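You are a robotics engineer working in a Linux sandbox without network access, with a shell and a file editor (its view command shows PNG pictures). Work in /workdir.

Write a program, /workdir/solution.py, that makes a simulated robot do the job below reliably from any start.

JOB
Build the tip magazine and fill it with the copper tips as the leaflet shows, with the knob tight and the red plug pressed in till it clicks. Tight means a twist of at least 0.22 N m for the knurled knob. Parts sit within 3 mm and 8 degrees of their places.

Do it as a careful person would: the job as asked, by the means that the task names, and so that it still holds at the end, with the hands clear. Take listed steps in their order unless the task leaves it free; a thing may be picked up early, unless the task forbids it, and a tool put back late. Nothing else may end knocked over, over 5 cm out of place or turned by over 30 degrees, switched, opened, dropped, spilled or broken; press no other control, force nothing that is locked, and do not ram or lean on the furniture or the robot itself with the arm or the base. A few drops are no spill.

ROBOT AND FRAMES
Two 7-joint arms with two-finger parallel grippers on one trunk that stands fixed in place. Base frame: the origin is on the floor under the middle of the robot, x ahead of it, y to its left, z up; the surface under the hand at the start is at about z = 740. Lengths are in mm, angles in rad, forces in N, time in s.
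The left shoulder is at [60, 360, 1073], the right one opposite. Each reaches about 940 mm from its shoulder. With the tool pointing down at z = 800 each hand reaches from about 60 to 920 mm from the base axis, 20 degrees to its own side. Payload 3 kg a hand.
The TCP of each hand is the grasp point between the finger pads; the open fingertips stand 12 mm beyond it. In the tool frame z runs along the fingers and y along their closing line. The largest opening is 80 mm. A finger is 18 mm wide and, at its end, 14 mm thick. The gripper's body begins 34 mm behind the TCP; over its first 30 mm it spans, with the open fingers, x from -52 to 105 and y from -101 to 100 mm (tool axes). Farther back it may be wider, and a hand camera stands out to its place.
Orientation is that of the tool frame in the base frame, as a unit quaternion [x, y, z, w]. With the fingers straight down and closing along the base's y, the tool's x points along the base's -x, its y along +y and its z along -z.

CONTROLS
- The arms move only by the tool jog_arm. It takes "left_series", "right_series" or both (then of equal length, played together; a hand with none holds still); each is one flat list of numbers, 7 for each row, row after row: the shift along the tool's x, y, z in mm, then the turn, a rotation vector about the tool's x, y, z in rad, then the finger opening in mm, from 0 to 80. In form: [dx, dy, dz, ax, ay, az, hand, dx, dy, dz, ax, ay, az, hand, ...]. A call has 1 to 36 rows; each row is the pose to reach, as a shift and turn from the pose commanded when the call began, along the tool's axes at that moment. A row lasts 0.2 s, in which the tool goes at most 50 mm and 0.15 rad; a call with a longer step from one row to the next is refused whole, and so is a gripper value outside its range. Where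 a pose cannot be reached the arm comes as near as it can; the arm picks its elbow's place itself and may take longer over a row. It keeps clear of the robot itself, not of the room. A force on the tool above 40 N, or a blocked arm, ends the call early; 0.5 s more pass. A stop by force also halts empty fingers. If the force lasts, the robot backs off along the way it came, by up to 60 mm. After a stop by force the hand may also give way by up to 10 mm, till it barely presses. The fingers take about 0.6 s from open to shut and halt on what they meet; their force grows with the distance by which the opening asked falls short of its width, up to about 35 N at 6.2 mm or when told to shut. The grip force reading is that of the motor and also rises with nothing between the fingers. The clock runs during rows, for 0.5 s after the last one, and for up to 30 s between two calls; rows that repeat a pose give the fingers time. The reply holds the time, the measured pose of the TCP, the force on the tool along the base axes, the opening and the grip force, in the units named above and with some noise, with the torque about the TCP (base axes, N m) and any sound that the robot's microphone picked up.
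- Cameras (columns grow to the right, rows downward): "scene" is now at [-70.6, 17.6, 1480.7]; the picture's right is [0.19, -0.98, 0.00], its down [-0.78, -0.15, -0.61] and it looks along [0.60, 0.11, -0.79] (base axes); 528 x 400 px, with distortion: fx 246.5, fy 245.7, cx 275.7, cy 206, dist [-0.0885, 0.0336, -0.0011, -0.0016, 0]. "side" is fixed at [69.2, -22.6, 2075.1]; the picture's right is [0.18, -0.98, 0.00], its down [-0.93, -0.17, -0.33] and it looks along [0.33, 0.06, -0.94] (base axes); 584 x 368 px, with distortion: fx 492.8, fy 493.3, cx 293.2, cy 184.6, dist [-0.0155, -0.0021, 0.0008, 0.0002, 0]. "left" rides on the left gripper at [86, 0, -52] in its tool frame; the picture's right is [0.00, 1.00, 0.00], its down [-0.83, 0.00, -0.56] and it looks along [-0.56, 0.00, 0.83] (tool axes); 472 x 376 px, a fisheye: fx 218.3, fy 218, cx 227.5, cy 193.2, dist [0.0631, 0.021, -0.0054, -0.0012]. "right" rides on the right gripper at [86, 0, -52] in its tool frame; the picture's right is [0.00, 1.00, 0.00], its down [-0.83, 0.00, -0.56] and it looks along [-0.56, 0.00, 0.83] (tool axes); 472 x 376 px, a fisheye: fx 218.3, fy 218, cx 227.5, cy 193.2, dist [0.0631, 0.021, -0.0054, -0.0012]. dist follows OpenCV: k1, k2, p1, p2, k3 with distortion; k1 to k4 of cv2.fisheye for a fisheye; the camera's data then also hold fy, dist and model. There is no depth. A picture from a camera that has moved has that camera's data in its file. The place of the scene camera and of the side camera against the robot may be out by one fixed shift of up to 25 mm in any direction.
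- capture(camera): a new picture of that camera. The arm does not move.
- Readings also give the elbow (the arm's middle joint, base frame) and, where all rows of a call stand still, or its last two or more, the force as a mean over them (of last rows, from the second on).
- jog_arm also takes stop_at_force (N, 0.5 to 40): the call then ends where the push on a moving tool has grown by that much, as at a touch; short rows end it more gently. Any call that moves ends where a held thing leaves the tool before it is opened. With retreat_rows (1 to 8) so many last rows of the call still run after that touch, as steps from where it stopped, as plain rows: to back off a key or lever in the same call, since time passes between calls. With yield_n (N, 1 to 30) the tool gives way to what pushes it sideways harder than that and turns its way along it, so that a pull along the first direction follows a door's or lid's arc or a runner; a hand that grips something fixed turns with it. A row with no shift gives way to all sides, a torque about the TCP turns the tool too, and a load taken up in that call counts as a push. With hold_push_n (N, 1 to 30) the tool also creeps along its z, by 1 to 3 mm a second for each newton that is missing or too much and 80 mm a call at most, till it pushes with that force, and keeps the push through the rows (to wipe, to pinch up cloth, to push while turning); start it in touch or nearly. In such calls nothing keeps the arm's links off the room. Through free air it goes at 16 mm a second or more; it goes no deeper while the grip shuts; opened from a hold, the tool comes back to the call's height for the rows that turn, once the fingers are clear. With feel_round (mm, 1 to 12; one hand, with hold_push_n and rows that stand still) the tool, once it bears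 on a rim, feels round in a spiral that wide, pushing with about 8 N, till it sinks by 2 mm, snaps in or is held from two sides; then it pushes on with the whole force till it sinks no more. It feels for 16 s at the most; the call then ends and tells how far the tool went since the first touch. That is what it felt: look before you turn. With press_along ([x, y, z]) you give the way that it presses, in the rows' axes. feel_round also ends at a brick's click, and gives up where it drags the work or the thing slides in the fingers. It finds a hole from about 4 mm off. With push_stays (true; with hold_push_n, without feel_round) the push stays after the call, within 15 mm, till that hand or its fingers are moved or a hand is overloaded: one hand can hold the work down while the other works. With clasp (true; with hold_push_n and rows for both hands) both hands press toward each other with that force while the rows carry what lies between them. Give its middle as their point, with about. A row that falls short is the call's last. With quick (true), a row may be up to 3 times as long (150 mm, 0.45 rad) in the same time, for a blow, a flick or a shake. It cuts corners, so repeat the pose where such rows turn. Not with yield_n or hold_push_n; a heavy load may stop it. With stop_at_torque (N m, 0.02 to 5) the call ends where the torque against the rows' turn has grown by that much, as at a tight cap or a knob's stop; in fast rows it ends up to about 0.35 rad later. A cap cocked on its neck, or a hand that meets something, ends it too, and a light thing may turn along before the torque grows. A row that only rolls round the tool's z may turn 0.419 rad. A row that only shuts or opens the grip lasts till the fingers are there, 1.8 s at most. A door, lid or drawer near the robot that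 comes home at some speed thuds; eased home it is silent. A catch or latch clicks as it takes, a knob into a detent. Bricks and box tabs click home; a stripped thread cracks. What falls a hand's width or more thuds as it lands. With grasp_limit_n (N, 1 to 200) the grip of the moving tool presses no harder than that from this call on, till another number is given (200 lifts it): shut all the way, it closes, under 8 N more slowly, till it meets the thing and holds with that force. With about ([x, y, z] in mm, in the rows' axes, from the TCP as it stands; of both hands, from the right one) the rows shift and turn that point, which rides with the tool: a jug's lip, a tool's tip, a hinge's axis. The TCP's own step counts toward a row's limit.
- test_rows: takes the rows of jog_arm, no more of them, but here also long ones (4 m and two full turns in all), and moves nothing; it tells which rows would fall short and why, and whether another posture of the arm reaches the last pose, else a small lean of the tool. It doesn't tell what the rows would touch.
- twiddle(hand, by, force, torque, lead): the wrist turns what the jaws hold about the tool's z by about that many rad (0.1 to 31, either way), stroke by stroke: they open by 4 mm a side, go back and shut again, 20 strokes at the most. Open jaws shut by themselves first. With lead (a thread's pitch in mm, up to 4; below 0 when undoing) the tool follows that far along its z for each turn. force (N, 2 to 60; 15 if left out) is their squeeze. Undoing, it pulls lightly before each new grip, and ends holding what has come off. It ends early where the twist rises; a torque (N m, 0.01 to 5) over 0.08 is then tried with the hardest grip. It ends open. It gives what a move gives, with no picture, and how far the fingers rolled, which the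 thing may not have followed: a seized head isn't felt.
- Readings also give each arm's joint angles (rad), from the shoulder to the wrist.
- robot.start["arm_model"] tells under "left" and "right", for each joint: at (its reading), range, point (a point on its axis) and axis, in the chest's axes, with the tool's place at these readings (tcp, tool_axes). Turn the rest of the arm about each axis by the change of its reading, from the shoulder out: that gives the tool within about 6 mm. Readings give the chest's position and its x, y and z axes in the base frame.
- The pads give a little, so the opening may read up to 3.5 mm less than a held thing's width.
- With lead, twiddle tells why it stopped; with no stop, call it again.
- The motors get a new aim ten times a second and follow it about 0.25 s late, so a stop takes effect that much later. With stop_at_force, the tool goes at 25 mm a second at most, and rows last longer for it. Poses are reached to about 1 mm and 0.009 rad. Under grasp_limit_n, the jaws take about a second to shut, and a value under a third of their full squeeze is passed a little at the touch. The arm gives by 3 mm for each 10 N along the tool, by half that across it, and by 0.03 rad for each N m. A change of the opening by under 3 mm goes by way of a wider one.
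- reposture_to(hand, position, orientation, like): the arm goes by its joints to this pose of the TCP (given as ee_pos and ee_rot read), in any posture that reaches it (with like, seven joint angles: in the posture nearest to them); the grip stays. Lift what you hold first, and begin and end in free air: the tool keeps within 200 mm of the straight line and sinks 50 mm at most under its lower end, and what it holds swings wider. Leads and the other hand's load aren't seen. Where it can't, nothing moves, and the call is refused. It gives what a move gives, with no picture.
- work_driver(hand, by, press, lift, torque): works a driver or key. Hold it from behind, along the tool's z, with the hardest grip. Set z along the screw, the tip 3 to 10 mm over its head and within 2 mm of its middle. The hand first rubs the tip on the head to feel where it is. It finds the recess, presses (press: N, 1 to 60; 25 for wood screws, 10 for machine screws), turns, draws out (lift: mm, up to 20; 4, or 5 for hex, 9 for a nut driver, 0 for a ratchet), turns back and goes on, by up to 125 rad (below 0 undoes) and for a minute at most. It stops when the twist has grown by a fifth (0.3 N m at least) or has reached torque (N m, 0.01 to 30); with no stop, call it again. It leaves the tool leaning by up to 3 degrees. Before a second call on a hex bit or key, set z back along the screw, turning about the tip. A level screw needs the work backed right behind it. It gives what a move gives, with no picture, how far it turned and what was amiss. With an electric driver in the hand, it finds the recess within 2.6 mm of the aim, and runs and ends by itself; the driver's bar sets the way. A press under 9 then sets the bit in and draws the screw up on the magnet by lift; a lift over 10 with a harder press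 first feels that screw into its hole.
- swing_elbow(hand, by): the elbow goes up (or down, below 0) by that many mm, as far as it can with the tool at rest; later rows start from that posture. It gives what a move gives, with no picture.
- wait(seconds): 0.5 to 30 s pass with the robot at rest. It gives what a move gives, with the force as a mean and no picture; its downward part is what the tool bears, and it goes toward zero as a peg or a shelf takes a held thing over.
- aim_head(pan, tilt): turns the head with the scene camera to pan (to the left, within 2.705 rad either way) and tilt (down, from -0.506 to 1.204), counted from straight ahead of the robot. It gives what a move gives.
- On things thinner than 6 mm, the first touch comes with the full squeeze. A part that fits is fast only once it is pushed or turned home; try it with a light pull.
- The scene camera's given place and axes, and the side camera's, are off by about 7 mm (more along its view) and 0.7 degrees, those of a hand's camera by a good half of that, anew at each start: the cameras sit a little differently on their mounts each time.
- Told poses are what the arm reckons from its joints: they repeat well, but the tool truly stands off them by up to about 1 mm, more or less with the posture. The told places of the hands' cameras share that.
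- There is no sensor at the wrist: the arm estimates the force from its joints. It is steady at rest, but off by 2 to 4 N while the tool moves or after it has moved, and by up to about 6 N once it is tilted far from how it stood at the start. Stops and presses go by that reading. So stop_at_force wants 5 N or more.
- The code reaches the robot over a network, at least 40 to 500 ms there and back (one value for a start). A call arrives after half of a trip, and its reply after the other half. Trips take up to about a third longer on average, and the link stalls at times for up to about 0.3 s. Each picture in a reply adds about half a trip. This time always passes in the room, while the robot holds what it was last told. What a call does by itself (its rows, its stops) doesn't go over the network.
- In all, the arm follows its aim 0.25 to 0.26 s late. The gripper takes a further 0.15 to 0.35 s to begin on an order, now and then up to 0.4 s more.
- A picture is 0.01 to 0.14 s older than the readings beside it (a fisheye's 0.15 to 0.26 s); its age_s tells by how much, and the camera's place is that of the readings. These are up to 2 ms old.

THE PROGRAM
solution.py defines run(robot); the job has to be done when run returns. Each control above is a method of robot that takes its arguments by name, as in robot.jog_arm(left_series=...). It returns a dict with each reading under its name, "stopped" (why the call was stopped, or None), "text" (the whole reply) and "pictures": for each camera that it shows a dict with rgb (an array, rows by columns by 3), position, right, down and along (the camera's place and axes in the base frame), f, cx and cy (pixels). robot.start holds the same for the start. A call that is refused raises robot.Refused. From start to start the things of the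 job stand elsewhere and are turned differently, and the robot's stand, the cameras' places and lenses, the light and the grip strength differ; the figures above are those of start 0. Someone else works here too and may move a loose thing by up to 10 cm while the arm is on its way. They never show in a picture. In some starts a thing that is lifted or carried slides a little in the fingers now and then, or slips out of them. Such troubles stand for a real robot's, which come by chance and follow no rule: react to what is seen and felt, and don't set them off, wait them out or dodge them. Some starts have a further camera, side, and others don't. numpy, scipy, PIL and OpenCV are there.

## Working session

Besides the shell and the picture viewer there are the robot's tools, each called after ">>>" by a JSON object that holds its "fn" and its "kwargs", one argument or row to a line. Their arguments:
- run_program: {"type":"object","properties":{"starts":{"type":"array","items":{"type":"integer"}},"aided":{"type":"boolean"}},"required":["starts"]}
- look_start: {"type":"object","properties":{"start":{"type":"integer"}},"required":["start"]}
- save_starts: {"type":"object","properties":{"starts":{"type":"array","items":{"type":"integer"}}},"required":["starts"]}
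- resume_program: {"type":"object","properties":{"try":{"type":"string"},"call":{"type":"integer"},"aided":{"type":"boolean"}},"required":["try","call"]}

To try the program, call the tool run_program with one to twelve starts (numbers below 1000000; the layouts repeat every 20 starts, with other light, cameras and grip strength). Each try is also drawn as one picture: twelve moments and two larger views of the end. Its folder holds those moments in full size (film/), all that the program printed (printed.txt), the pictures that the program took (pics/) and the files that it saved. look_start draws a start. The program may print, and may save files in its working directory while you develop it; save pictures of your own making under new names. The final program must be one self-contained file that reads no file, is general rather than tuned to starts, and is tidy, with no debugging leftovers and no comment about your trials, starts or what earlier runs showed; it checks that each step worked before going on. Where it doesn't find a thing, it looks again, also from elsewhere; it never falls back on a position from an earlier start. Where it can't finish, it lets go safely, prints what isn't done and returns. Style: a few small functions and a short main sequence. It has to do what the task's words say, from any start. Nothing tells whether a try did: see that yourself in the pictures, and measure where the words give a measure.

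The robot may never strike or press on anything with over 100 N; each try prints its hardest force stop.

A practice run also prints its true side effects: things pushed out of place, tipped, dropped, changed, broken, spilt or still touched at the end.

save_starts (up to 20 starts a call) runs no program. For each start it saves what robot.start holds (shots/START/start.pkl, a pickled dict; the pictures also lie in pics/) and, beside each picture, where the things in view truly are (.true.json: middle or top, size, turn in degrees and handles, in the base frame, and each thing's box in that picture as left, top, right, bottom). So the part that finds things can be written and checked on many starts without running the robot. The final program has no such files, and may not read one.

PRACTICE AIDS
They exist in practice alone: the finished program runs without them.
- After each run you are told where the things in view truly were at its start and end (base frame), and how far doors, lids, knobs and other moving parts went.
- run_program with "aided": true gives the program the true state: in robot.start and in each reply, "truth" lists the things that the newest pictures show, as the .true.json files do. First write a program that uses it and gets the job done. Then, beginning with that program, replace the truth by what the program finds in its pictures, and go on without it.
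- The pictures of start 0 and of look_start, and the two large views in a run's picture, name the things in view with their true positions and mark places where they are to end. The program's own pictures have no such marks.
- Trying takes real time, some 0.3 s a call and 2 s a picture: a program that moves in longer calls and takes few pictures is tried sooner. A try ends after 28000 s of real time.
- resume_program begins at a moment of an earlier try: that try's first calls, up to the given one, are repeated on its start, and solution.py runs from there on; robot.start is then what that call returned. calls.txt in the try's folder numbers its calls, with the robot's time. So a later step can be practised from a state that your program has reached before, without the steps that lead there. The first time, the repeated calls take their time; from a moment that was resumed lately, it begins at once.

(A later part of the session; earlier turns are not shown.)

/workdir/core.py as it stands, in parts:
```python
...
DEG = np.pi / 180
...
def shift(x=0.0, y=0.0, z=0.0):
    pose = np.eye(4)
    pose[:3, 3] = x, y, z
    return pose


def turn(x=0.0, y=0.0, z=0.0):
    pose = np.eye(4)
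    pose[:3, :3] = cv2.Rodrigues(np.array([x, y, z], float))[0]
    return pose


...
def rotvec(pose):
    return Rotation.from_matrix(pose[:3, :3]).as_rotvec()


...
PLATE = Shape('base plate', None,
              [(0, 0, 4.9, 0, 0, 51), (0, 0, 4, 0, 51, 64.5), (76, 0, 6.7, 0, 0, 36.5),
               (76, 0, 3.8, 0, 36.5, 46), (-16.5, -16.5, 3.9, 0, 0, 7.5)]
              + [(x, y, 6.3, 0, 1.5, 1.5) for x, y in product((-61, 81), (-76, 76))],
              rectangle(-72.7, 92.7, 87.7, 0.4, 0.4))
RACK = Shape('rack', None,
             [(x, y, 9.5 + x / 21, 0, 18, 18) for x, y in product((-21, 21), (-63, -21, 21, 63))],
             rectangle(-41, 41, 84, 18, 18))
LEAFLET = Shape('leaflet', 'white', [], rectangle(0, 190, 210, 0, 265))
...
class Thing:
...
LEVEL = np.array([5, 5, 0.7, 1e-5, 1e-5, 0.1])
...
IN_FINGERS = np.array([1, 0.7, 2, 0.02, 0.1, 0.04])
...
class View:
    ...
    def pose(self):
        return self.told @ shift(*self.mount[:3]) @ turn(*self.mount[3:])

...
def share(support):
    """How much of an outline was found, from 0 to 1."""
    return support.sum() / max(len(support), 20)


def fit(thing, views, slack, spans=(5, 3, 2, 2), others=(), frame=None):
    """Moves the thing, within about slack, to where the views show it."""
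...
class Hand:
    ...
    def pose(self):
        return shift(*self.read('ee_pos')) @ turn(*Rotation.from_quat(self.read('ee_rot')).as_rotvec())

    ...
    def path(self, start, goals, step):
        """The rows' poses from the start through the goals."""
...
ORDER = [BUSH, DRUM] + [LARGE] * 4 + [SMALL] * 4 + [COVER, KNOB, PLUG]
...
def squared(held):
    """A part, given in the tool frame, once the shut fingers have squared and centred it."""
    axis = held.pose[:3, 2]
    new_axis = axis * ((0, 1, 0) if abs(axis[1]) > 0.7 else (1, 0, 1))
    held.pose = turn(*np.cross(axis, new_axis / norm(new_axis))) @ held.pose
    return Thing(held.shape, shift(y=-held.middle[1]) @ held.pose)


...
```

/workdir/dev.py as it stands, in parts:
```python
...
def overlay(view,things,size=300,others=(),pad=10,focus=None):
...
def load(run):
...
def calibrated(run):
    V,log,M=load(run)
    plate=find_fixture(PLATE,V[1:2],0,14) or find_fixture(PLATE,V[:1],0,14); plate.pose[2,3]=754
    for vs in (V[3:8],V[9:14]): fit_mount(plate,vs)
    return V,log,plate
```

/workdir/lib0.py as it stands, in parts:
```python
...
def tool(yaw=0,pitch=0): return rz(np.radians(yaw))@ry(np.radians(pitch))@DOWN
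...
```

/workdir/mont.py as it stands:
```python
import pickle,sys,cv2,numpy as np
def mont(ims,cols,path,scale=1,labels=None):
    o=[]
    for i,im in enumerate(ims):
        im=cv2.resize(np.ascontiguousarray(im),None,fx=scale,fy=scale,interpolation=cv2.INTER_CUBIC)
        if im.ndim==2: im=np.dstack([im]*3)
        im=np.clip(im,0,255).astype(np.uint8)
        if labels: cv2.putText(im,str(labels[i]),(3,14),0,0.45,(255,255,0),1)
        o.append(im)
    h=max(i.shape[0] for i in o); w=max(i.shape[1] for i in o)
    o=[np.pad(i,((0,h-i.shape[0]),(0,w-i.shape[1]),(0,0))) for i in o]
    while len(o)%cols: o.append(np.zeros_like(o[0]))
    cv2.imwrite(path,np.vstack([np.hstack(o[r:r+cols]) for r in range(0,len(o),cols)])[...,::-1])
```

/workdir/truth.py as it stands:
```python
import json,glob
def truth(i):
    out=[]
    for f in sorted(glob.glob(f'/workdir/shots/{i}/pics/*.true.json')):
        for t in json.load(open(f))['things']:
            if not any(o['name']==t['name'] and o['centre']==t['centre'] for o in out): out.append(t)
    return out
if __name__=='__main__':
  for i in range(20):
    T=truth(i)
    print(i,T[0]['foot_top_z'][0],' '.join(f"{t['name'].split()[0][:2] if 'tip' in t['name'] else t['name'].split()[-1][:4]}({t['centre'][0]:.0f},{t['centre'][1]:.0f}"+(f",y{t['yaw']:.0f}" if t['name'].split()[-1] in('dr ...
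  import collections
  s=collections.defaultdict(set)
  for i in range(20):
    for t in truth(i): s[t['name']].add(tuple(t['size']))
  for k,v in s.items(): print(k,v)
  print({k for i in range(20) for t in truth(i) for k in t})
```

>>> {"fn": "run_program", "kwargs": {
  "starts": [2,5,6,7,9,12]
}}

```text
start 2: the program ran to its end; ended at 691 s after 230 calls; force stops 0; side effects: none; picture: runs/012_start2/film.png
truly, at the start (base frame, mm): bronze bush middle [643.0, 147.0, 758.0], turned -105.0 degrees; magazine drum middle [536.0, 206.0, 756.0], turned 108.0 degrees; large copper tip middle [689.0, -199.0, 753.0], turned -105.0 degrees; small copper tip middle [453.0, -44.0, 752.0], turned 0.0 degrees; large copper tip middle [432.0, -172.0, 753.0], turned -41.0 degrees; small copper tip middle [387.0, -256.0, 752.0], turned -22.0 degrees; large copper tip middle [502.0, -259.0, 753.0], turned 54.0 degrees; small copper tip middle [739.0, -149.0, 752.0], turned -91.0 degrees; large copper tip middle [760.0, -299.0, 753.0], turned -5.0 degrees; small copper tip middle [461.0, -87.0, 752.0], turned 66.0 degrees; amber magazine cover middle [740.0, 278.0, 748.0], turned -52.0 degrees; knurled knob middle [783.0, 71.0, 749.0], turned 157.0 degrees; dust plug middle [506.0, -65.0, 750.0], turned -171.0 degrees
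truly, at the end (base frame, mm): bronze bush middle [628.0, 20.0, 772.0], turned -116.0 degrees; magazine drum middle [628.0, 20.0, 770.0], turned 90.0 degrees; large copper tip middle [628.0, 64.0, 772.0], turned -87.0 degrees; small copper tip middle [659.0, -10.0, 771.0], turned -27.0 degrees; large copper tip middle [586.0, 20.0, 772.0], turned -62.0 degrees; small copper tip middle [597.0, -10.0, 771.0], turned 42.0 degrees; large copper tip middle [629.0, -22.0, 772.0], turned 72.0 degrees; small copper tip middle [658.0, 51.0, 771.0], turned 13.0 degrees; large copper tip middle [671.0, 20.0, 772.0], turned -9.0 degrees; small copper tip middle [597.0, 50.0, 771.0], turned 31.0 degrees; amber magazine cover middle [641.0, 21.0, 798.0], turned -90.0 degrees; knurled knob middle [628.0, 20.0, 815.0], turned 42.0 degrees; dust plug middle [585.0, 21.0, 799.0], turned -149.0 degrees
Trying again, since the fingers missed the red plug.
The magazine is built and filled, the knob is tight and the plug has clicked in.

start 5: the program ran to its end; ended at 623 s after 218 calls; force stops 0; side effects: none; picture: runs/012_start5/film.png
truly, at the start (base frame, mm): bronze bush middle [419.0, 7.0, 758.0], turned 9.0 degrees; magazine drum middle [467.0, 202.0, 756.0], turned -60.0 degrees; large copper tip middle [375.0, -113.0, 753.0], turned 110.0 degrees; small copper tip middle [674.0, -259.0, 752.0], turned -162.0 degrees; large copper tip middle [441.0, -204.0, 753.0], turned 43.0 degrees; small copper tip middle [407.0, 51.0, 752.0], turned 80.0 degrees; large copper tip middle [670.0, -320.0, 753.0], turned 169.0 degrees; small copper tip middle [710.0, -199.0, 752.0], turned -150.0 degrees; large copper tip middle [459.0, -143.0, 753.0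], turned -132.0 degrees; small copper tip middle [719.0, -73.0, 752.0], turned 111.0 degrees; amber magazine cover middle [661.0, 347.0, 748.0], turned -129.0 degrees; knurled knob middle [644.0, -119.0, 749.0], turned -169.0 degrees; dust plug middle [712.0, 2.0, 750.0], turned 145.0 degrees; leaflet middle [888.0, -54.0, 873.0], turned -83.0 degrees
truly, at the end (base frame, mm): bronze bush middle [578.0, 20.0, 772.0], turned 26.0 degrees; magazine drum middle [578.0, 21.0, 770.0], turned -89.0 degrees; large copper tip middle [579.0, -22.0, 772.0], turned 108.0 degrees; small copper tip middle [548.0, -10.0, 771.0], turned -86.0 degrees; large copper tip middle [536.0, 21.0, 772.0], turned 22.0 degrees; small copper tip middle [547.0, 51.0, 771.0], turned 45.0 degrees; large copper tip middle [621.0, 22.0, 772.0], turned 171.0 degrees; small copper tip middle [608.0, 51.0, 771.0], turned -107.0 degrees; large copper tip middle [578.0, 65.0, 772.0], turned -124.0 degrees; small copper tip middle [610.0, -9.0, 771.0], turned 55.0 degrees; amber magazine cover middle [591.0, 20.0, 798.0], turned -90.0 degrees; knurled knob middle [578.0, 20.0, 815.0], turned 167.0 degrees; dust plug middle [536.0, 20.0, 799.0], turned 163.0 degrees
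The magazine is built and filled, the knob is tight and the plug has clicked in.

start 6: the program ran to its end; ended at 593 s after 216 calls; force stops 0; side effects: none; picture: runs/012_start6/film.png
truly, at the start (base frame, mm): bronze bush middle [644.0, 158.0, 758.0], turned -158.0 degrees; magazine drum middle [381.0, 159.0, 756.0], turned -159.0 degrees; large copper tip middle [445.0, -227.0, 753.0], turned -103.0 degrees; small copper tip middle [657.0, -179.0, 752.0], turned -63.0 degrees; large copper tip middle [391.0, 11.0, 753.0], turned -102.0 degrees; small copper tip middle [616.0, -281.0, 752.0], turned 104.0 degrees; large copper tip middle [462.0, -7.0, 753.0], turned 24.0 degrees; small copper tip middle [401.0, -184.0, 752.0], turned -2.0 degrees; large copper tip middle [630.0, -359.0, 753.0], turned 121.0 degrees; small copper tip middle [432.0, -300.0, 752.0], turned 0.0 degrees; amber magazine cover middle [699.0, 302.0, 748.0], turned 148.0 degrees; knurled knob middle [651.0, -111.0, 749.0], turned -28.0 degrees; dust plug middle [666.0, -275.0, 750.0], turned -39.0 degrees; leaflet middle [848.0, -46.0, 873.0], turned -95.0 degrees
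truly, at the end (base frame, mm): bronze bush middle [578.0, 20.0, 772.0], turned -180.0 degrees; magazine drum middle [578.0, 21.0, 770.0], turned -178.0 degrees; large copper tip middle [580.0, -21.0, 772.0], turned -83.0 degrees; small copper tip middle [548.0, -9.0, 771.0], turned -18.0 degrees; large copper tip middle [536.0, 20.0, 772.0], turned -60.0 degrees; small copper tip middle [608.0, 53.0, 771.0], turned -169.0 degrees; large copper tip middle [577.0, 64.0, 772.0], turned 24.0 degrees; small copper tip middle [610.0, -8.0, 771.0], turned -18.0 degrees; large copper tip middle [621.0, 23.0, 772.0], turned 131.0 degrees; small copper tip middle [546.0, 51.0, 771.0], turned -3.0 degrees; amber magazine cover middle [591.0, 20.0, 798.0], turned -90.0 degrees; knurled knob middle [578.0, 20.0, 815.0], turned -24.0 degrees; dust plug middle [536.0, 20.0, 799.0], turned -50.0 degrees
The magazine is built and filled, the knob is tight and the plug has clicked in.

start 7: the program ran to its end; ended at 710 s after 253 calls; force stops 0; side effects: none; picture: runs/012_start7/film.png
truly, at the start (base frame, mm): bronze bush middle [451.0, 160.0, 758.0], turned 148.0 degrees; magazine drum middle [433.0, 393.0, 756.0], turned 96.0 degrees; large copper tip middle [695.0, 282.0, 753.0], turned 134.0 degrees; small copper tip middle [531.0, -201.0, 752.0], turned 176.0 degrees; large copper tip middle [696.0, -58.0, 753.0], turned 44.0 degrees; small copper tip middle [719.0, 155.0, 752.0], turned 4.0 degrees; large copper tip middle [669.0, -167.0, 753.0], turned 46.0 degrees; small copper tip middle [438.0, 66.0, 752.0], turned 67.0 degrees; large copper tip middle [425.0, -175.0, 753.0], turned 118.0 degrees; small copper tip middle [393.0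, 11.0, 752.0], turned -145.0 degrees; amber magazine cover middle [698.0, 438.0, 748.0], turned -3.0 degrees; knurled knob middle [350.0, 148.0, 749.0], turned 92.0 degrees; dust plug middle [647.0, 24.0, 750.0], turned -50.0 degrees; clipboard middle [888.0, -310.0, 749.0], turned -82.0 degrees; leaflet middle [876.0, 100.0, 873.0], turned -98.0 degrees
truly, at the end (base frame, mm): bronze bush middle [578.0, 170.0, 772.0], turned 146.0 degrees; magazine drum middle [579.0, 170.0, 770.0], turned 90.0 degrees; large copper tip middle [536.0, 170.0, 772.0], turned 156.0 degrees; small copper tip middle [547.0, 140.0, 771.0], turned -108.0 degrees; large copper tip middle [622.0, 171.0, 772.0], turned 43.0 degrees; small copper tip middle [548.0, 200.0, 771.0], turned -73.0 degrees; large copper tip middle [579.0, 214.0, 772.0], turned 75.0 degrees; small copper tip middle [609.0, 201.0, 771.0], turned 91.0 degrees; large copper tip middle [579.0, 128.0, 772.0], turned 135.0 degrees; small copper tip middle [610.0, 140.0, 771.0], turned -21.0 degrees; amber magazine cover middle [591.0, 170.0, 798.0], turned -90.0 degrees; knurled knob middle [578.0, 170.0, 815.0], turned 64.0 degrees; dust plug middle [535.0, 170.0, 799.0], turned -20.0 degrees
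Trying again, since a part slipped out of the fingers.
The magazine is built and filled, the knob is tight and the plug has clicked in.

start 9: the program ran to its end; ended at 714 s after 240 calls; force stops 0; side effects: none; picture: runs/012_start9/film.png
truly, at the start (base frame, mm): bronze bush middle [342.0, 109.0, 758.0], turned 13.0 degrees; magazine drum middle [546.0, 254.0, 756.0], turned 160.0 degrees; large copper tip middle [707.0, 112.0, 753.0], turned -82.0 degrees; small copper tip middle [596.0, 146.0, 752.0], turned 31.0 degrees; large copper tip middle [632.0, -122.0, 753.0], turned 35.0 degrees; small copper tip middle [644.0, -211.0, 752.0], turned 114.0 degrees; large copper tip middle [440.0, 46.0, 753.0], turned -46.0 degrees; small copper tip middle [391.0, -14.0, 752.0], turned -114.0 degrees; large copper tip middle [662.0, -268.0, 753.0], turned -88.0 degrees; small copper tip middle [502.0, -335.0, 752.0], turned -1.0 degrees; amber magazine cover middle [807.0, 254.0, 748.0], turned 70.0 degrees; knurled knob middle [708.0, -121.0, 749.0], turned 29.0 degrees; dust plug middle [461.0, -99.0, 750.0], turned -160.0 degrees; leaflet middle [857.0, -76.0, 873.0], turned -89.0 degrees
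truly, at the end (base frame, mm): bronze bush middle [578.0, 20.0, 772.0], turned 24.0 degrees; magazine drum middle [578.0, 20.0, 770.0], turned 180.0 degrees; large copper tip middle [622.0, 20.0, 772.0], turned -70.0 degrees; small copper tip middle [609.0, 51.0, 771.0], turned 54.0 degrees; large copper tip middle [579.0, 64.0, 772.0], turned 52.0 degrees; small copper tip middle [548.0, 51.0, 771.0], turned 97.0 degrees; large copper tip middle [536.0, 20.0, 772.0], turned -8.0 degrees; small copper tip middle [609.0, -10.0, 771.0], turned -139.0 degrees; large copper tip middle [579.0, -22.0, 772.0], turned -52.0 degrees; small copper tip middle [548.0, -9.0, 771.0], turned 55.0 degrees; amber magazine cover middle [591.0, 20.0, 798.0], turned -90.0 degrees; knurled knob middle [578.0, 20.0, 815.0], turned 5.0 degrees; dust plug middle [536.0, 20.0, 799.0], turned 148.0 degrees
Trying again, since the large tip is not where it was.
The magazine is built and filled, the knob is tight and the plug has clicked in.

start 12: the program ran to its end; ended at 607 s after 226 calls; force stops 0; side effects: none; picture: runs/012_start12/film.png
truly, at the start (base frame, mm): bronze bush middle [599.0, 198.0, 758.0], turned -56.0 degrees; magazine drum middle [466.0, 331.0, 756.0], turned -172.0 degrees; large copper tip middle [620.0, -165.0, 753.0], turned -7.0 degrees; small copper tip middle [684.0, 103.0, 752.0], turned 45.0 degrees; large copper tip middle [674.0, -81.0, 753.0], turned 116.0 degrees; small copper tip middle [673.0, -218.0, 752.0], turned 144.0 degrees; large copper tip middle [401.0, 7.0, 753.0], turned -2.0 degrees; small copper tip middle [667.0, -166.0, 752.0], turned -81.0 degrees; large copper tip middle [363.0, -109.0, 753.0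], turned -4.0 degrees; small copper tip middle [403.0, -58.0, 752.0], turned 147.0 degrees; amber magazine cover middle [707.0, 372.0, 748.0], turned -71.0 degrees; knurled knob middle [452.0, -6.0, 749.0], turned -39.0 degrees; dust plug middle [517.0, -296.0, 750.0], turned -85.0 degrees
truly, at the end (base frame, mm): bronze bush middle [578.0, 70.0, 772.0], turned -67.0 degrees; magazine drum middle [578.0, 70.0, 770.0], turned -179.0 degrees; large copper tip middle [577.0, 114.0, 772.0], turned 41.0 degrees; small copper tip middle [609.0, 101.0, 771.0], turned 1.0 degrees; large copper tip middle [621.0, 72.0, 772.0], turned 99.0 degrees; small copper tip middle [610.0, 41.0, 771.0], turned 147.0 degrees; large copper tip middle [536.0, 69.0, 772.0], turned 51.0 degrees; small copper tip middle [547.0, 100.0, 771.0], turned -66.0 degrees; large copper tip middle [579.0, 28.0, 772.0], turned -4.0 degrees; small copper tip middle [549.0, 40.0, 771.0], turned -177.0 degrees; amber magazine cover middle [591.0, 69.0, 798.0], turned -90.0 degrees; knurled knob middle [578.0, 70.0, 815.0], turned -87.0 degrees; dust plug middle [535.0, 69.0, 799.0], turned -95.0 degrees
Trying again, since the fingers missed the drum.
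The magazine is built and filled, the knob is tight and the plug has clicked in.
```

```bash
cd /workdir && python3 ev.py 012
```

```text
== 012_start12
53 TROUBLE the fingers missed the drum
59 found drum q0.65 [523.7 344.6 756. ] t0
209 twiddle [ 0.6  -0.43 -0.56] ['fingers rolled: 6.999', 'strokes: 5', 
226 real 434 cpu 25
min {'hover': (0.59, 'bronze'), 'low': (0.48, 'drum'), 'held': (0.5, 'red'), 'base': (0.69, 'large'), 'set': (0.7, 'knob')}
== 012_start2
44 feel [ 0.7  -0.88 -0.93] bronze bush
178 feel [0.29 1.04 0.82] cover q0.61
196 twiddle [ 0.01 -0.73 -0.21] ['fingers rolled: 5.131', 'strokes: 4', 
207 TROUBLE the fingers missed the red plug
213 found red plug q0.83 [463.8  25.1 750.3] t0
230 real 475 cpu 24
min {'hover': (0.62, 'bronze'), 'low': (0.45, 'red'), 'held': (0.57, 'red'), 'base': (0.63, 'small'), 'set': (0.73, 'knob')}
== 012_start5
44 feel [ 0.75 -0.91 -1.11] bronze bush
199 twiddle [-1.07  0.89 -0.96] ['fingers rolled: 5.393', 'strokes: 4', 
218 real 408 cpu 21
min {'hover': (0.64, 'small'), 'low': (0.67, 'knob'), 'held': (0.59, 'knob'), 'base': (0.61, 'red'), 'set': (0.7, 'large')}
== 012_start6
148 held 0.6 [ 0.3  -0.07 -0.29] [-0.59  4.08  0.08]
198 twiddle [-0.36  1.89 -0.84] ['fingers rolled: 3.648', 'strokes: 3', 
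208 held 0.49 [-0.36  0.31 -1.02] [-0.3   5.92  0.04]
216 real 417 cpu 21
min {'hover': (0.6, 'large'), 'low': (0.61, 'knob'), 'held': (0.49, 'red'), 'base': (0.69, 'knob'), 'set': (0.69, 'knob')}
== 012_start7
43 feel [ 0.6  -0.5  -0.46] bronze bush
136 STOP row 16 (left hand): the held thing left the tool
136 TROUBLE a part slipped out of the fingers
142 found small tip q0.48 [485.2  81.7 747.7] t90 b150
171 plan shift_move left small tip q0.48 [485.2  81.7 747.7] t90 b150 -> [373.19 -22.11 747.73]
182 left small tip q0.00 [376.4 -12.2 747.6] t91 b69
182 plan flip_move left small tip q0.00 [376.4 -12.2 747.7] t90 b69 -> [372.17  -4.09 740.05]
193 left small tip q0.00 [369.9  -2.6 752.7] t1
236 twiddle [0.22 0.65 3.06] ['fingers rolled: 4.643', 'strokes: 4', 
253 real 476 cpu 27
min {'hover': (0.52, 'small'), 'low': (0.58, 'small'), 'held': (0.59, 'cover'), 'base': (0.69, 'knob'), 'set': (0.71, 'drum')}
== 012_start9
44 feel [ 0.32 -1.34 -1.01] bronze bush
58 feel [-1.32 -0.06 30.12] drum q0.67
78 TROUBLE the large tip is not where it was
84 found large tip q0.68 [ 604.4 -326.2  753.6] t0
193 feel [-0.4  -0.44  3.95] cover q0.39
195 feel [-0.4  -0.24  3.95] cover q0.39
197 feel [-0.4  -0.24  3.75] cover q0.39
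199 held 0.47 [-1.18 -0.33 -0.77] [0.63 7.22 5.19]
202 feel [0.28 0.2  0.81] cover q0.39
222 twiddle [ 0.21 -2.34  2.94] ['fingers rolled: 6.842', 'strokes: 5', 
240 real 537 cpu 31
min {'hover': (0.0, 'large'), 'low': (0.65, 'knob'), 'held': (0.39, 'cover'), 'base': (0.52, 'red'), 'set': (0.7, 'drum')}
```

```bash
cd /workdir && awk '($1>=184 && $1<=206)||($1>=52&&$1<=62)' runs/012_start9/notes.txt | cut -c1-150; grep -h "True" runs/012*/notes.txt | cut -c1-120; cat > t1.py <<'E'
from dev import *
V,log,plate=calibrated('012_start9')
ims=[cv2.resize(v.lens['rgb'],None,fx=1.2,fy=1.2) for v in V if 186<v.call<207]
print([v.call for v in V if 186<v.call<207])
mont(ims,3,'v/a.png')
E
python3 t1.py
```

```text
52 low 0.73 [-0.02 -0.11 -0.16]
53 shut 28.3 30
55 held 0.65 [-0.04  0.65 -0.09] [ 0.1  -0.23  3.25]
55 base 0.89 [ 0.08 -0.07  0.14] 754.2 False
57 STOP row 14 (left hand): the force on the tool changed by as much as was asked
57 down [ 0.78  0.34 35.62] [ 1.3  0.  -1.4]
58 STOP row 3 (left hand): it sank and bears again, or is held from two sides
58 feel [-1.32 -0.06 30.12]
59 down [ 0.28 -0.56  0.62] [-0.3  0.8 -1.4]
62 set 0.7 [ 0.43 -0.35 -0.33] [False]
62 plan seat_move left large tip q0.57 [440.3  46.3 753.7] t0 -> [535.48  20.79 759.93]
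184 hover cover q0.68 [818.9 250.4 748. ] t0
184 plan seat_move left cover q0.39 [818.9 250.4 748. ] t0 -> [578.05  21.53 790.26]
187 low 0.76 [0.03 0.27 0.67]
188 shut 27.1 27.6
190 held 0.39 [ 0.13 -0.69  0.71] [ 0.26 -1.69  1.17]
190 base 0.7 [-0.04  0.04 -0.25] 754.01 False
192 STOP row 12 (left hand): the force on the tool changed by as much as was asked
192 down [ 0.3  -0.04  6.15] [ 0.2 -1.1  1.1]
193 STOP row 3 (left hand): it sank and bears again, or is held from two sides
193 feel [-0.4  -0.44  3.95]
194 STOP row 2 (left hand): the force on the tool changed by as much as was asked
194 down [-0.4  -0.34  4.15] [0.2 0.6 0.7]
195 STOP row 3 (left hand): it sank and bears again, or is held from two sides
195 feel [-0.4  -0.24  3.95]
196 STOP row 2 (left hand): the force on the tool changed by as much as was asked
196 down [-0.4  -0.34  4.05] [ 1.1 -0.4  1. ]
197 STOP row 3 (left hand): it sank and bears again, or is held from two sides
197 feel [-0.4  -0.24  3.75]
199 held 0.47 [-1.18 -0.33 -0.77] [0.63 7.22 5.19]
199 base 0.69 [-0.06 -0.2  -0.18] 753.83 False
201 STOP row 11 (left hand): the force on the tool changed by as much as was asked
201 down [-0.22  0.4   8.11] [ 1.2  0.  -1.2]
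202 feel [0.28 0.2  0.81]
205 set 0.72 [0.77 0.06 0.39] [False]
205 plan seat_move right knob q0.67 [ 707.6 -121.9  749.5] t0 -> [577.85  21.39 805.53]
[187, 190, 199, 205]
```

View /workdir/v/a.png

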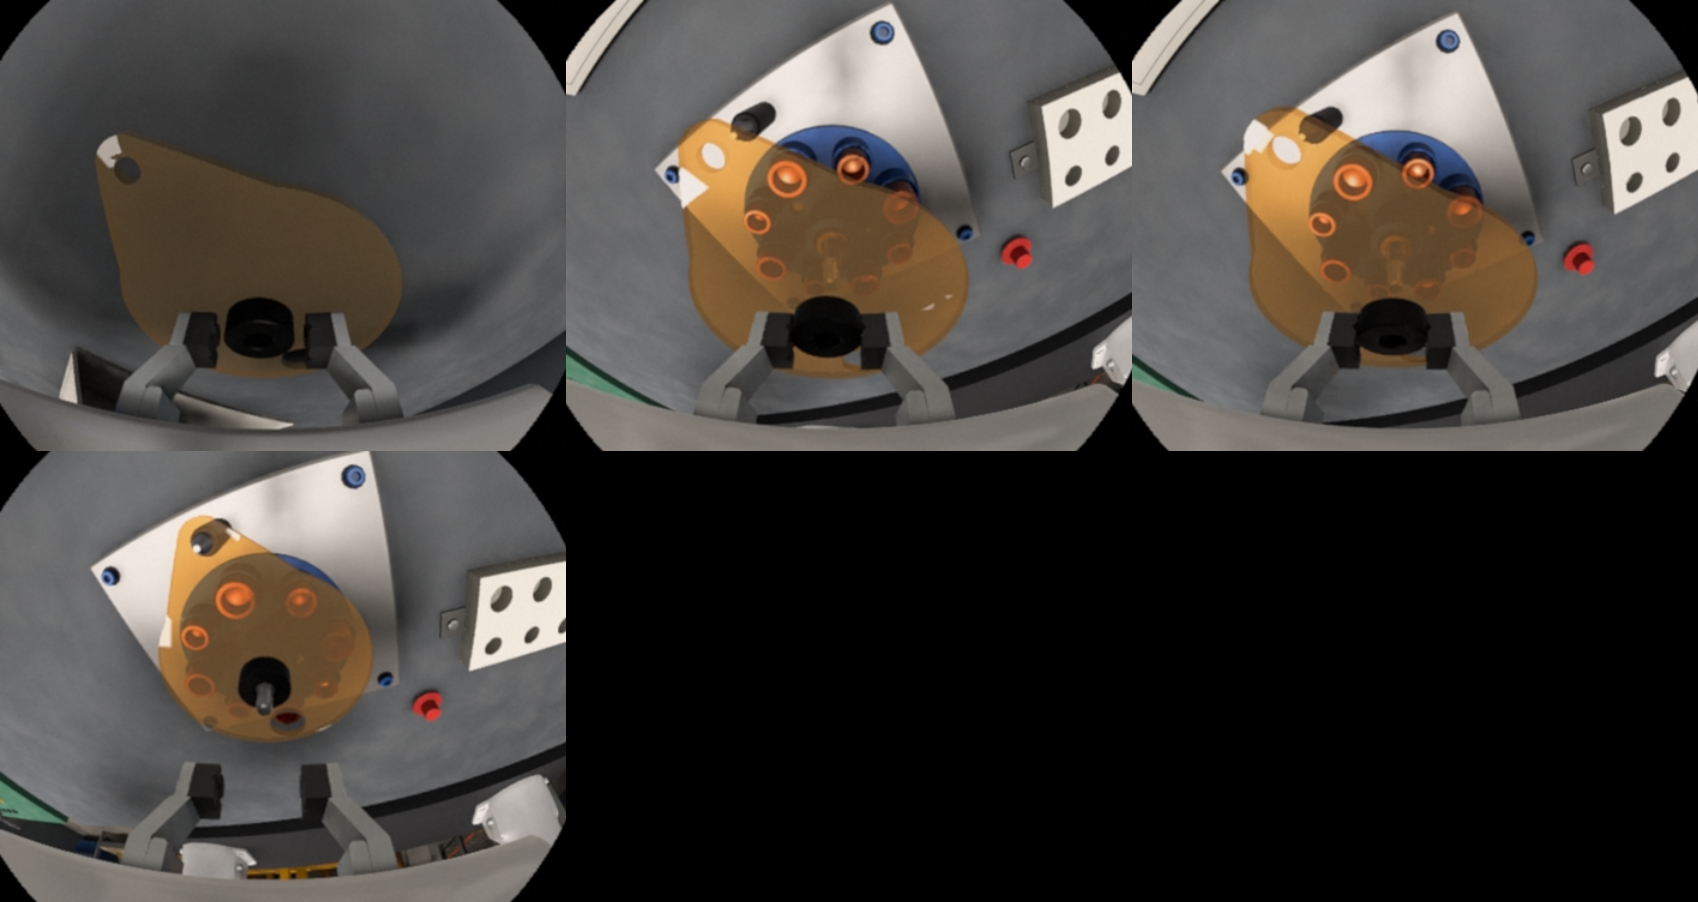

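```bash
cd /workdir && cat >> dev.py <<'E'

SHAPES = {s.name: s for s in ORDER + [PLATE, RACK, LEAFLET]}
def with_states(run):
    V,log,M=load(run); d=glob.glob(f'/workdir/runs/{run}')[-1]
    S=pickle.load(open(d+'/states.pkl','rb'))
    for s,h in zip(('left','right'),S[min(S)][1]): M[s][:]=h[0]
    def state(call):
        k=max(c for c in S if c<=call)
        return [[Thing(SHAPES[n],p.copy()) for n,p in l] for l in S[k][0]]
    return {v.call:v for v in V},log,state,[l.split() for l in open(d+'/notes.txt')]
E
cat > t_held.py <<'E'
from dev import *
D=[]
for run in [os.path.basename(d) for a in sys.argv[1:] for d in sorted(glob.glob(f'runs/{a}*'))]:
    V,log,state,N=with_states(run); held=None
    for w in N:
        if len(w)<2: continue
        if w[1]=='low':
            v=V[int(w[0])]; p=min(state(v.call)[2],key=lambda t:norm(t.middle-v.tool[:3,3])); fit(p,[v],LEVEL)
            held=squared(Thing(p.shape,inv(v.tool)@p.pose))
        if w[1]=='held':
            v=V[int(w[0])]; res=[]
            for dx,dz,pitch,yaw in product((0,),(0,5),(0,-8,8),(0,-4,4,-8,8)):
                t=Thing(held.shape,v.tool@shift(dx,0,dz)@turn(0,pitch*DEG,yaw*DEG)@held.pose)
                q=share(fit(t,[v],IN_FINGERS,(9,6,4,3,2),frame=v.tool)); d=inv(v.tool)@t.pose@inv(held.pose)
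                res.append((q,d[:3,3],rotvec(d)/DEG,t))
            b=max(res,key=lambda r:r[0])
            if b[0]>res[0][0]+.04 or res[0][0]<.55:
                print(run,w[0],held.shape.name,'plain',round(res[0][0],2),*res[0][1:3],'best',round(b[0],2),*b[1:3]); D+=[overlay(v,[res[0][3]],220),overlay(v,[b[3]],220)]
mont(D,8,'v/a.png')
E
python3 t_held.py 012 010
```

```text
012_start12 81 large tip plain 0.8 [-0.06 -0.09 -0.4 ] [-0.5   0.79 -0.04] best 0.85 [-0.19  0.01 -0.33] [-0.62  0.75 -4.08]
012_start12 202 knob plain 0.61 [-0.55 -0.32  0.26] [ 0.06  1.13 -0.02] best 0.69 [-0.66 -0.3   0.32] [0.26 0.23 7.91]
012_start12 219 red plug plain 0.51 [-0.28 -0.05  0.47] [-0.2  -2.57 -0.02] best 0.62 [0.2  0.13 0.15] [ 0.61 -1.79 -7.97]
012_start2 82 large tip plain 0.71 [ 0.73  0.11 -0.79] [ 0.09  0.91 -0.  ] best 0.77 [ 0.33  0.15 -0.72] [ 0.18  2.1  -0.  ]
012_start2 95 large tip plain 0.7 [0.01 0.21 0.24] [-0.13  0.04  0.05] best 0.74 [-0.02  0.26  0.33] [-0.06  0.23  8.04]
012_start2 121 small tip plain 0.65 [-0.02  0.24 -0.34] [0.31 0.87 0.01] best 0.72 [ 0.17  0.24 -0.16] [ 0.54 -0.7   4.13]
012_start2 223 red plug plain 0.59 [-0.43  0.85 -0.13] [-0.14 -2.43  0.04] best 0.67 [ 0.2   0.9  -0.52] [-0.28 -1.59  4.05]
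012_start5 83 large tip plain 0.74 [ 0.14  0.1  -0.22] [-0.73  1.2   0.09] best 0.79 [-0.17  0.07 -0.02] [-0.77  1.48  8.01]
012_start5 96 large tip plain 0.71 [-0.07  0.18  0.06] [ 0.17  0.51 -0.01] best 0.76 [-0.07  0.22  0.03] [ 0.16  0.66 -0.01]
012_start5 123 small tip plain 0.68 [ 0.17  0.68 -0.99] [-0.27  1.88 -0.11] best 0.72 [-0.13  0.57 -0.48] [ 0.03  0.31 -8.04]
012_start6 82 large tip plain 0.72 [ 0.69 -1.25 -0.31] [ 0.33  1.62 -0.15] best 0.79 [ 0.83 -1.26 -0.45] [0.47 1.5  3.85]
012_start6 96 large tip plain 0.7 [-0.08  0.04 -0.3 ] [-0.39  0.75  0.01] best 0.76 [-0.43  0.17 -0.08] [-0.27  1.22 -7.98]
012_start6 122 small tip plain 0.62 [-0.31  0.4  -0.02] [0.67 1.33 0.01] best 0.68 [-0.01  0.32 -0.13] [ 0.44  0.67 -3.81]
012_start6 135 small tip plain 0.57 [ 0.6   0.44 -0.71] [-1.21  3.08  0.04] best 0.63 [-0.06  0.34 -0.01] [-1.53 -0.51 -8.25]
012_start6 148 small tip plain 0.59 [ 0.45 -0.03 -0.42] [-0.43  3.74  0.05] best 0.64 [-0.01 -0.    0.31] [-0.27 -0.95  3.83]
012_start6 208 red plug plain 0.5 [-0.39  0.25 -0.97] [-0.27  6.12  0.05] best 0.57 [-0.05  0.51 -0.01] [ 0.45 -1.76  8.01]
012_start7 166 small tip plain 0.69 [-0.12  0.18  0.22] [-0.45  0.54  0.03] best 0.73 [0.1  0.19 0.48] [-0.27 -1.7   3.91]
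012_start7 179 small tip plain 0.74 [ 0.4  -1.53  0.95] [ 1.03  1.77 -2.97] best 0.86 [ 0.26 -1.45  0.37] [ 0.64  9.03 -5.69]
012_start7 202 small tip plain 0.7 [ 0.25  0.26 -1.48] [-0.18  1.18  0.06] best 0.75 [ 0.53  0.29 -1.55] [-0.12  0.52 -3.92]
012_start9 146 small tip plain 0.71 [ 0.2  -0.28 -0.52] [-0.09  0.22 -0.02] best 0.75 [ 0.06 -0.33 -0.48] [0.51 0.22 7.94]
012_start9 190 cover plain 0.38 [ 0.28 -0.69  0.87] [ 0.29 -1.68  0.64] best 0.55 [ 0.38 -0.83  0.77] [ 0.19 -1.56  4.25]
012_start9 199 cover plain 0.47 [-1.1  -0.83  0.21] [1.1  5.63 5.48] best 0.69 [-1.12 -0.93  0.23] [ 1.33  5.68 10.22]
012_start9 215 knob plain 0.62 [-0.01 -0.21  0.35] [ 0.32  0.11 -0.04] best 0.72 [-0.46 -0.14  0.62] [ 0.07 -0.55 -7.88]
010_start1 120 large tip plain 0.83 [-0.37 -0.6  -1.14] [ 0.39 -1.95  0.97] best 0.88 [-0.52  0.11 -0.71] [ 0.02  3.12 -6.35]
010_start1 212 small tip plain 0.56 [ 0.06 -0.13 -0.23] [0.34 1.34 1.97] best 0.67 [-0.42  0.07  0.39] [-0.11  1.97 -7.81]
010_start1 224 small tip plain 0.83 [ 0.5  -0.19  0.08] [ 0.25 -0.27 -0.32] best 0.87 [ 0.47 -0.17  0.19] [ 0.51 -0.24  3.04]
010_start1 259 small tip plain 0.62 [-0.26 -0.26 -0.31] [-0.45  0.08 -0.04] best 0.67 [-0.15 -0.14  0.11] [ 0.18 -1.79  3.94]
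010_start1 323 knob plain 0.6 [ 0.14  0.04 -0.47] [ 0.64  1.95 -0.03] best 0.66 [ 0.48 -0.09 -0.69] [0.64 2.42 7.95]
010_start11 79 large tip plain 0.76 [ 0.39  0.53 -0.1 ] [ 0.32  1.46 -0.02] best 0.81 [ 0.46  0.59 -0.11] [0.63 1.06 7.95]
010_start11 105 large tip plain 0.76 [-0.22  0.62  0.02] [-0.03  0.7   0.07] best 0.83 [-0.31  0.75  0.09] [-0.48 -0.53 -7.92]
010_start11 144 small tip plain 0.68 [0.19 0.72 0.57] [-0.41  1.2  -0.1 ] best 0.73 [0.13 0.76 0.87] [-0.22  0.37  3.87]
010_start11 171 small tip plain 0.68 [0.09 0.32 0.03] [ 0.28 -0.4   0.02] best 0.77 [ 0.11  0.23 -0.07] [ 0.21 -0.32  8.03]
010_start11 243 knob plain 0.61 [-1.18  0.24  0.34] [0.34 1.96 0.03] best 0.65 [-1.15  0.1   0.35] [0.63 1.58 8.02]
010_start16 145 small tip plain 0.57 [ 0.27 -0.29 -0.32] [0.19 1.35 0.04] best 0.63 [ 0.24 -0.28 -0.14] [-0.12 -0.51 -7.88]
010_start16 159 small tip plain 0.59 [-0.3  -0.15 -0.1 ] [-0.2   2.27 -0.01] best 0.67 [ 0.58 -0.13  0.11] [-0.07 -1.65 -7.9 ]
010_start16 212 cover plain 0.59 [0.49 0.37 0.35] [-0.02 -0.47  0.24] best 0.63 [0.11 0.28 0.27] [-0.29  0.24 -0.54]
010_start3 94 large tip plain 0.69 [ 1.03 -0.41 -0.03] [0.28 1.38 0.01] best 0.74 [ 0.8  -0.51 -0.02] [-0.03  2.16 -8.  ]
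010_start3 121 small tip plain 0.54 [-0.08 -0.01 -0.46] [0.35 2.25 0.02] best 0.6 [ 0.83  0.08 -0.36] [ 0.65 -1.18  4.15]
010_start3 134 small tip plain 0.64 [-0.01  0.29 -0.2 ] [-0.21  1.58 -0.03] best 0.72 [ 0.17  0.28 -0.32] [-0.54  0.57 -7.98]
010_start3 147 small tip plain 0.61 [-0.11 -0.26  0.53] [-0.26  0.83 -0.01] best 0.7 [ 0.28 -0.12  0.69] [ 0.39 -1.37  7.93]
010_start3 160 small tip plain 0.64 [-0.07  0.22  0.05] [-0.12  0.73  0.04] best 0.69 [0.16 0.26 0.16] [-0.07 -1.05  7.86]
010_start3 174 cover plain 0.58 [-0.31  0.17 -0.11] [0.91 0.17 0.13] best 0.62 [-0.6   0.01 -0.12] [0.64 0.34 0.09]
010_start3 189 knob plain 0.59 [-0.81  0.12  0.22] [0.07 1.29 0.  ] best 0.71 [-0.9   0.23  0.27] [-0.42  0.06 -7.95]
```

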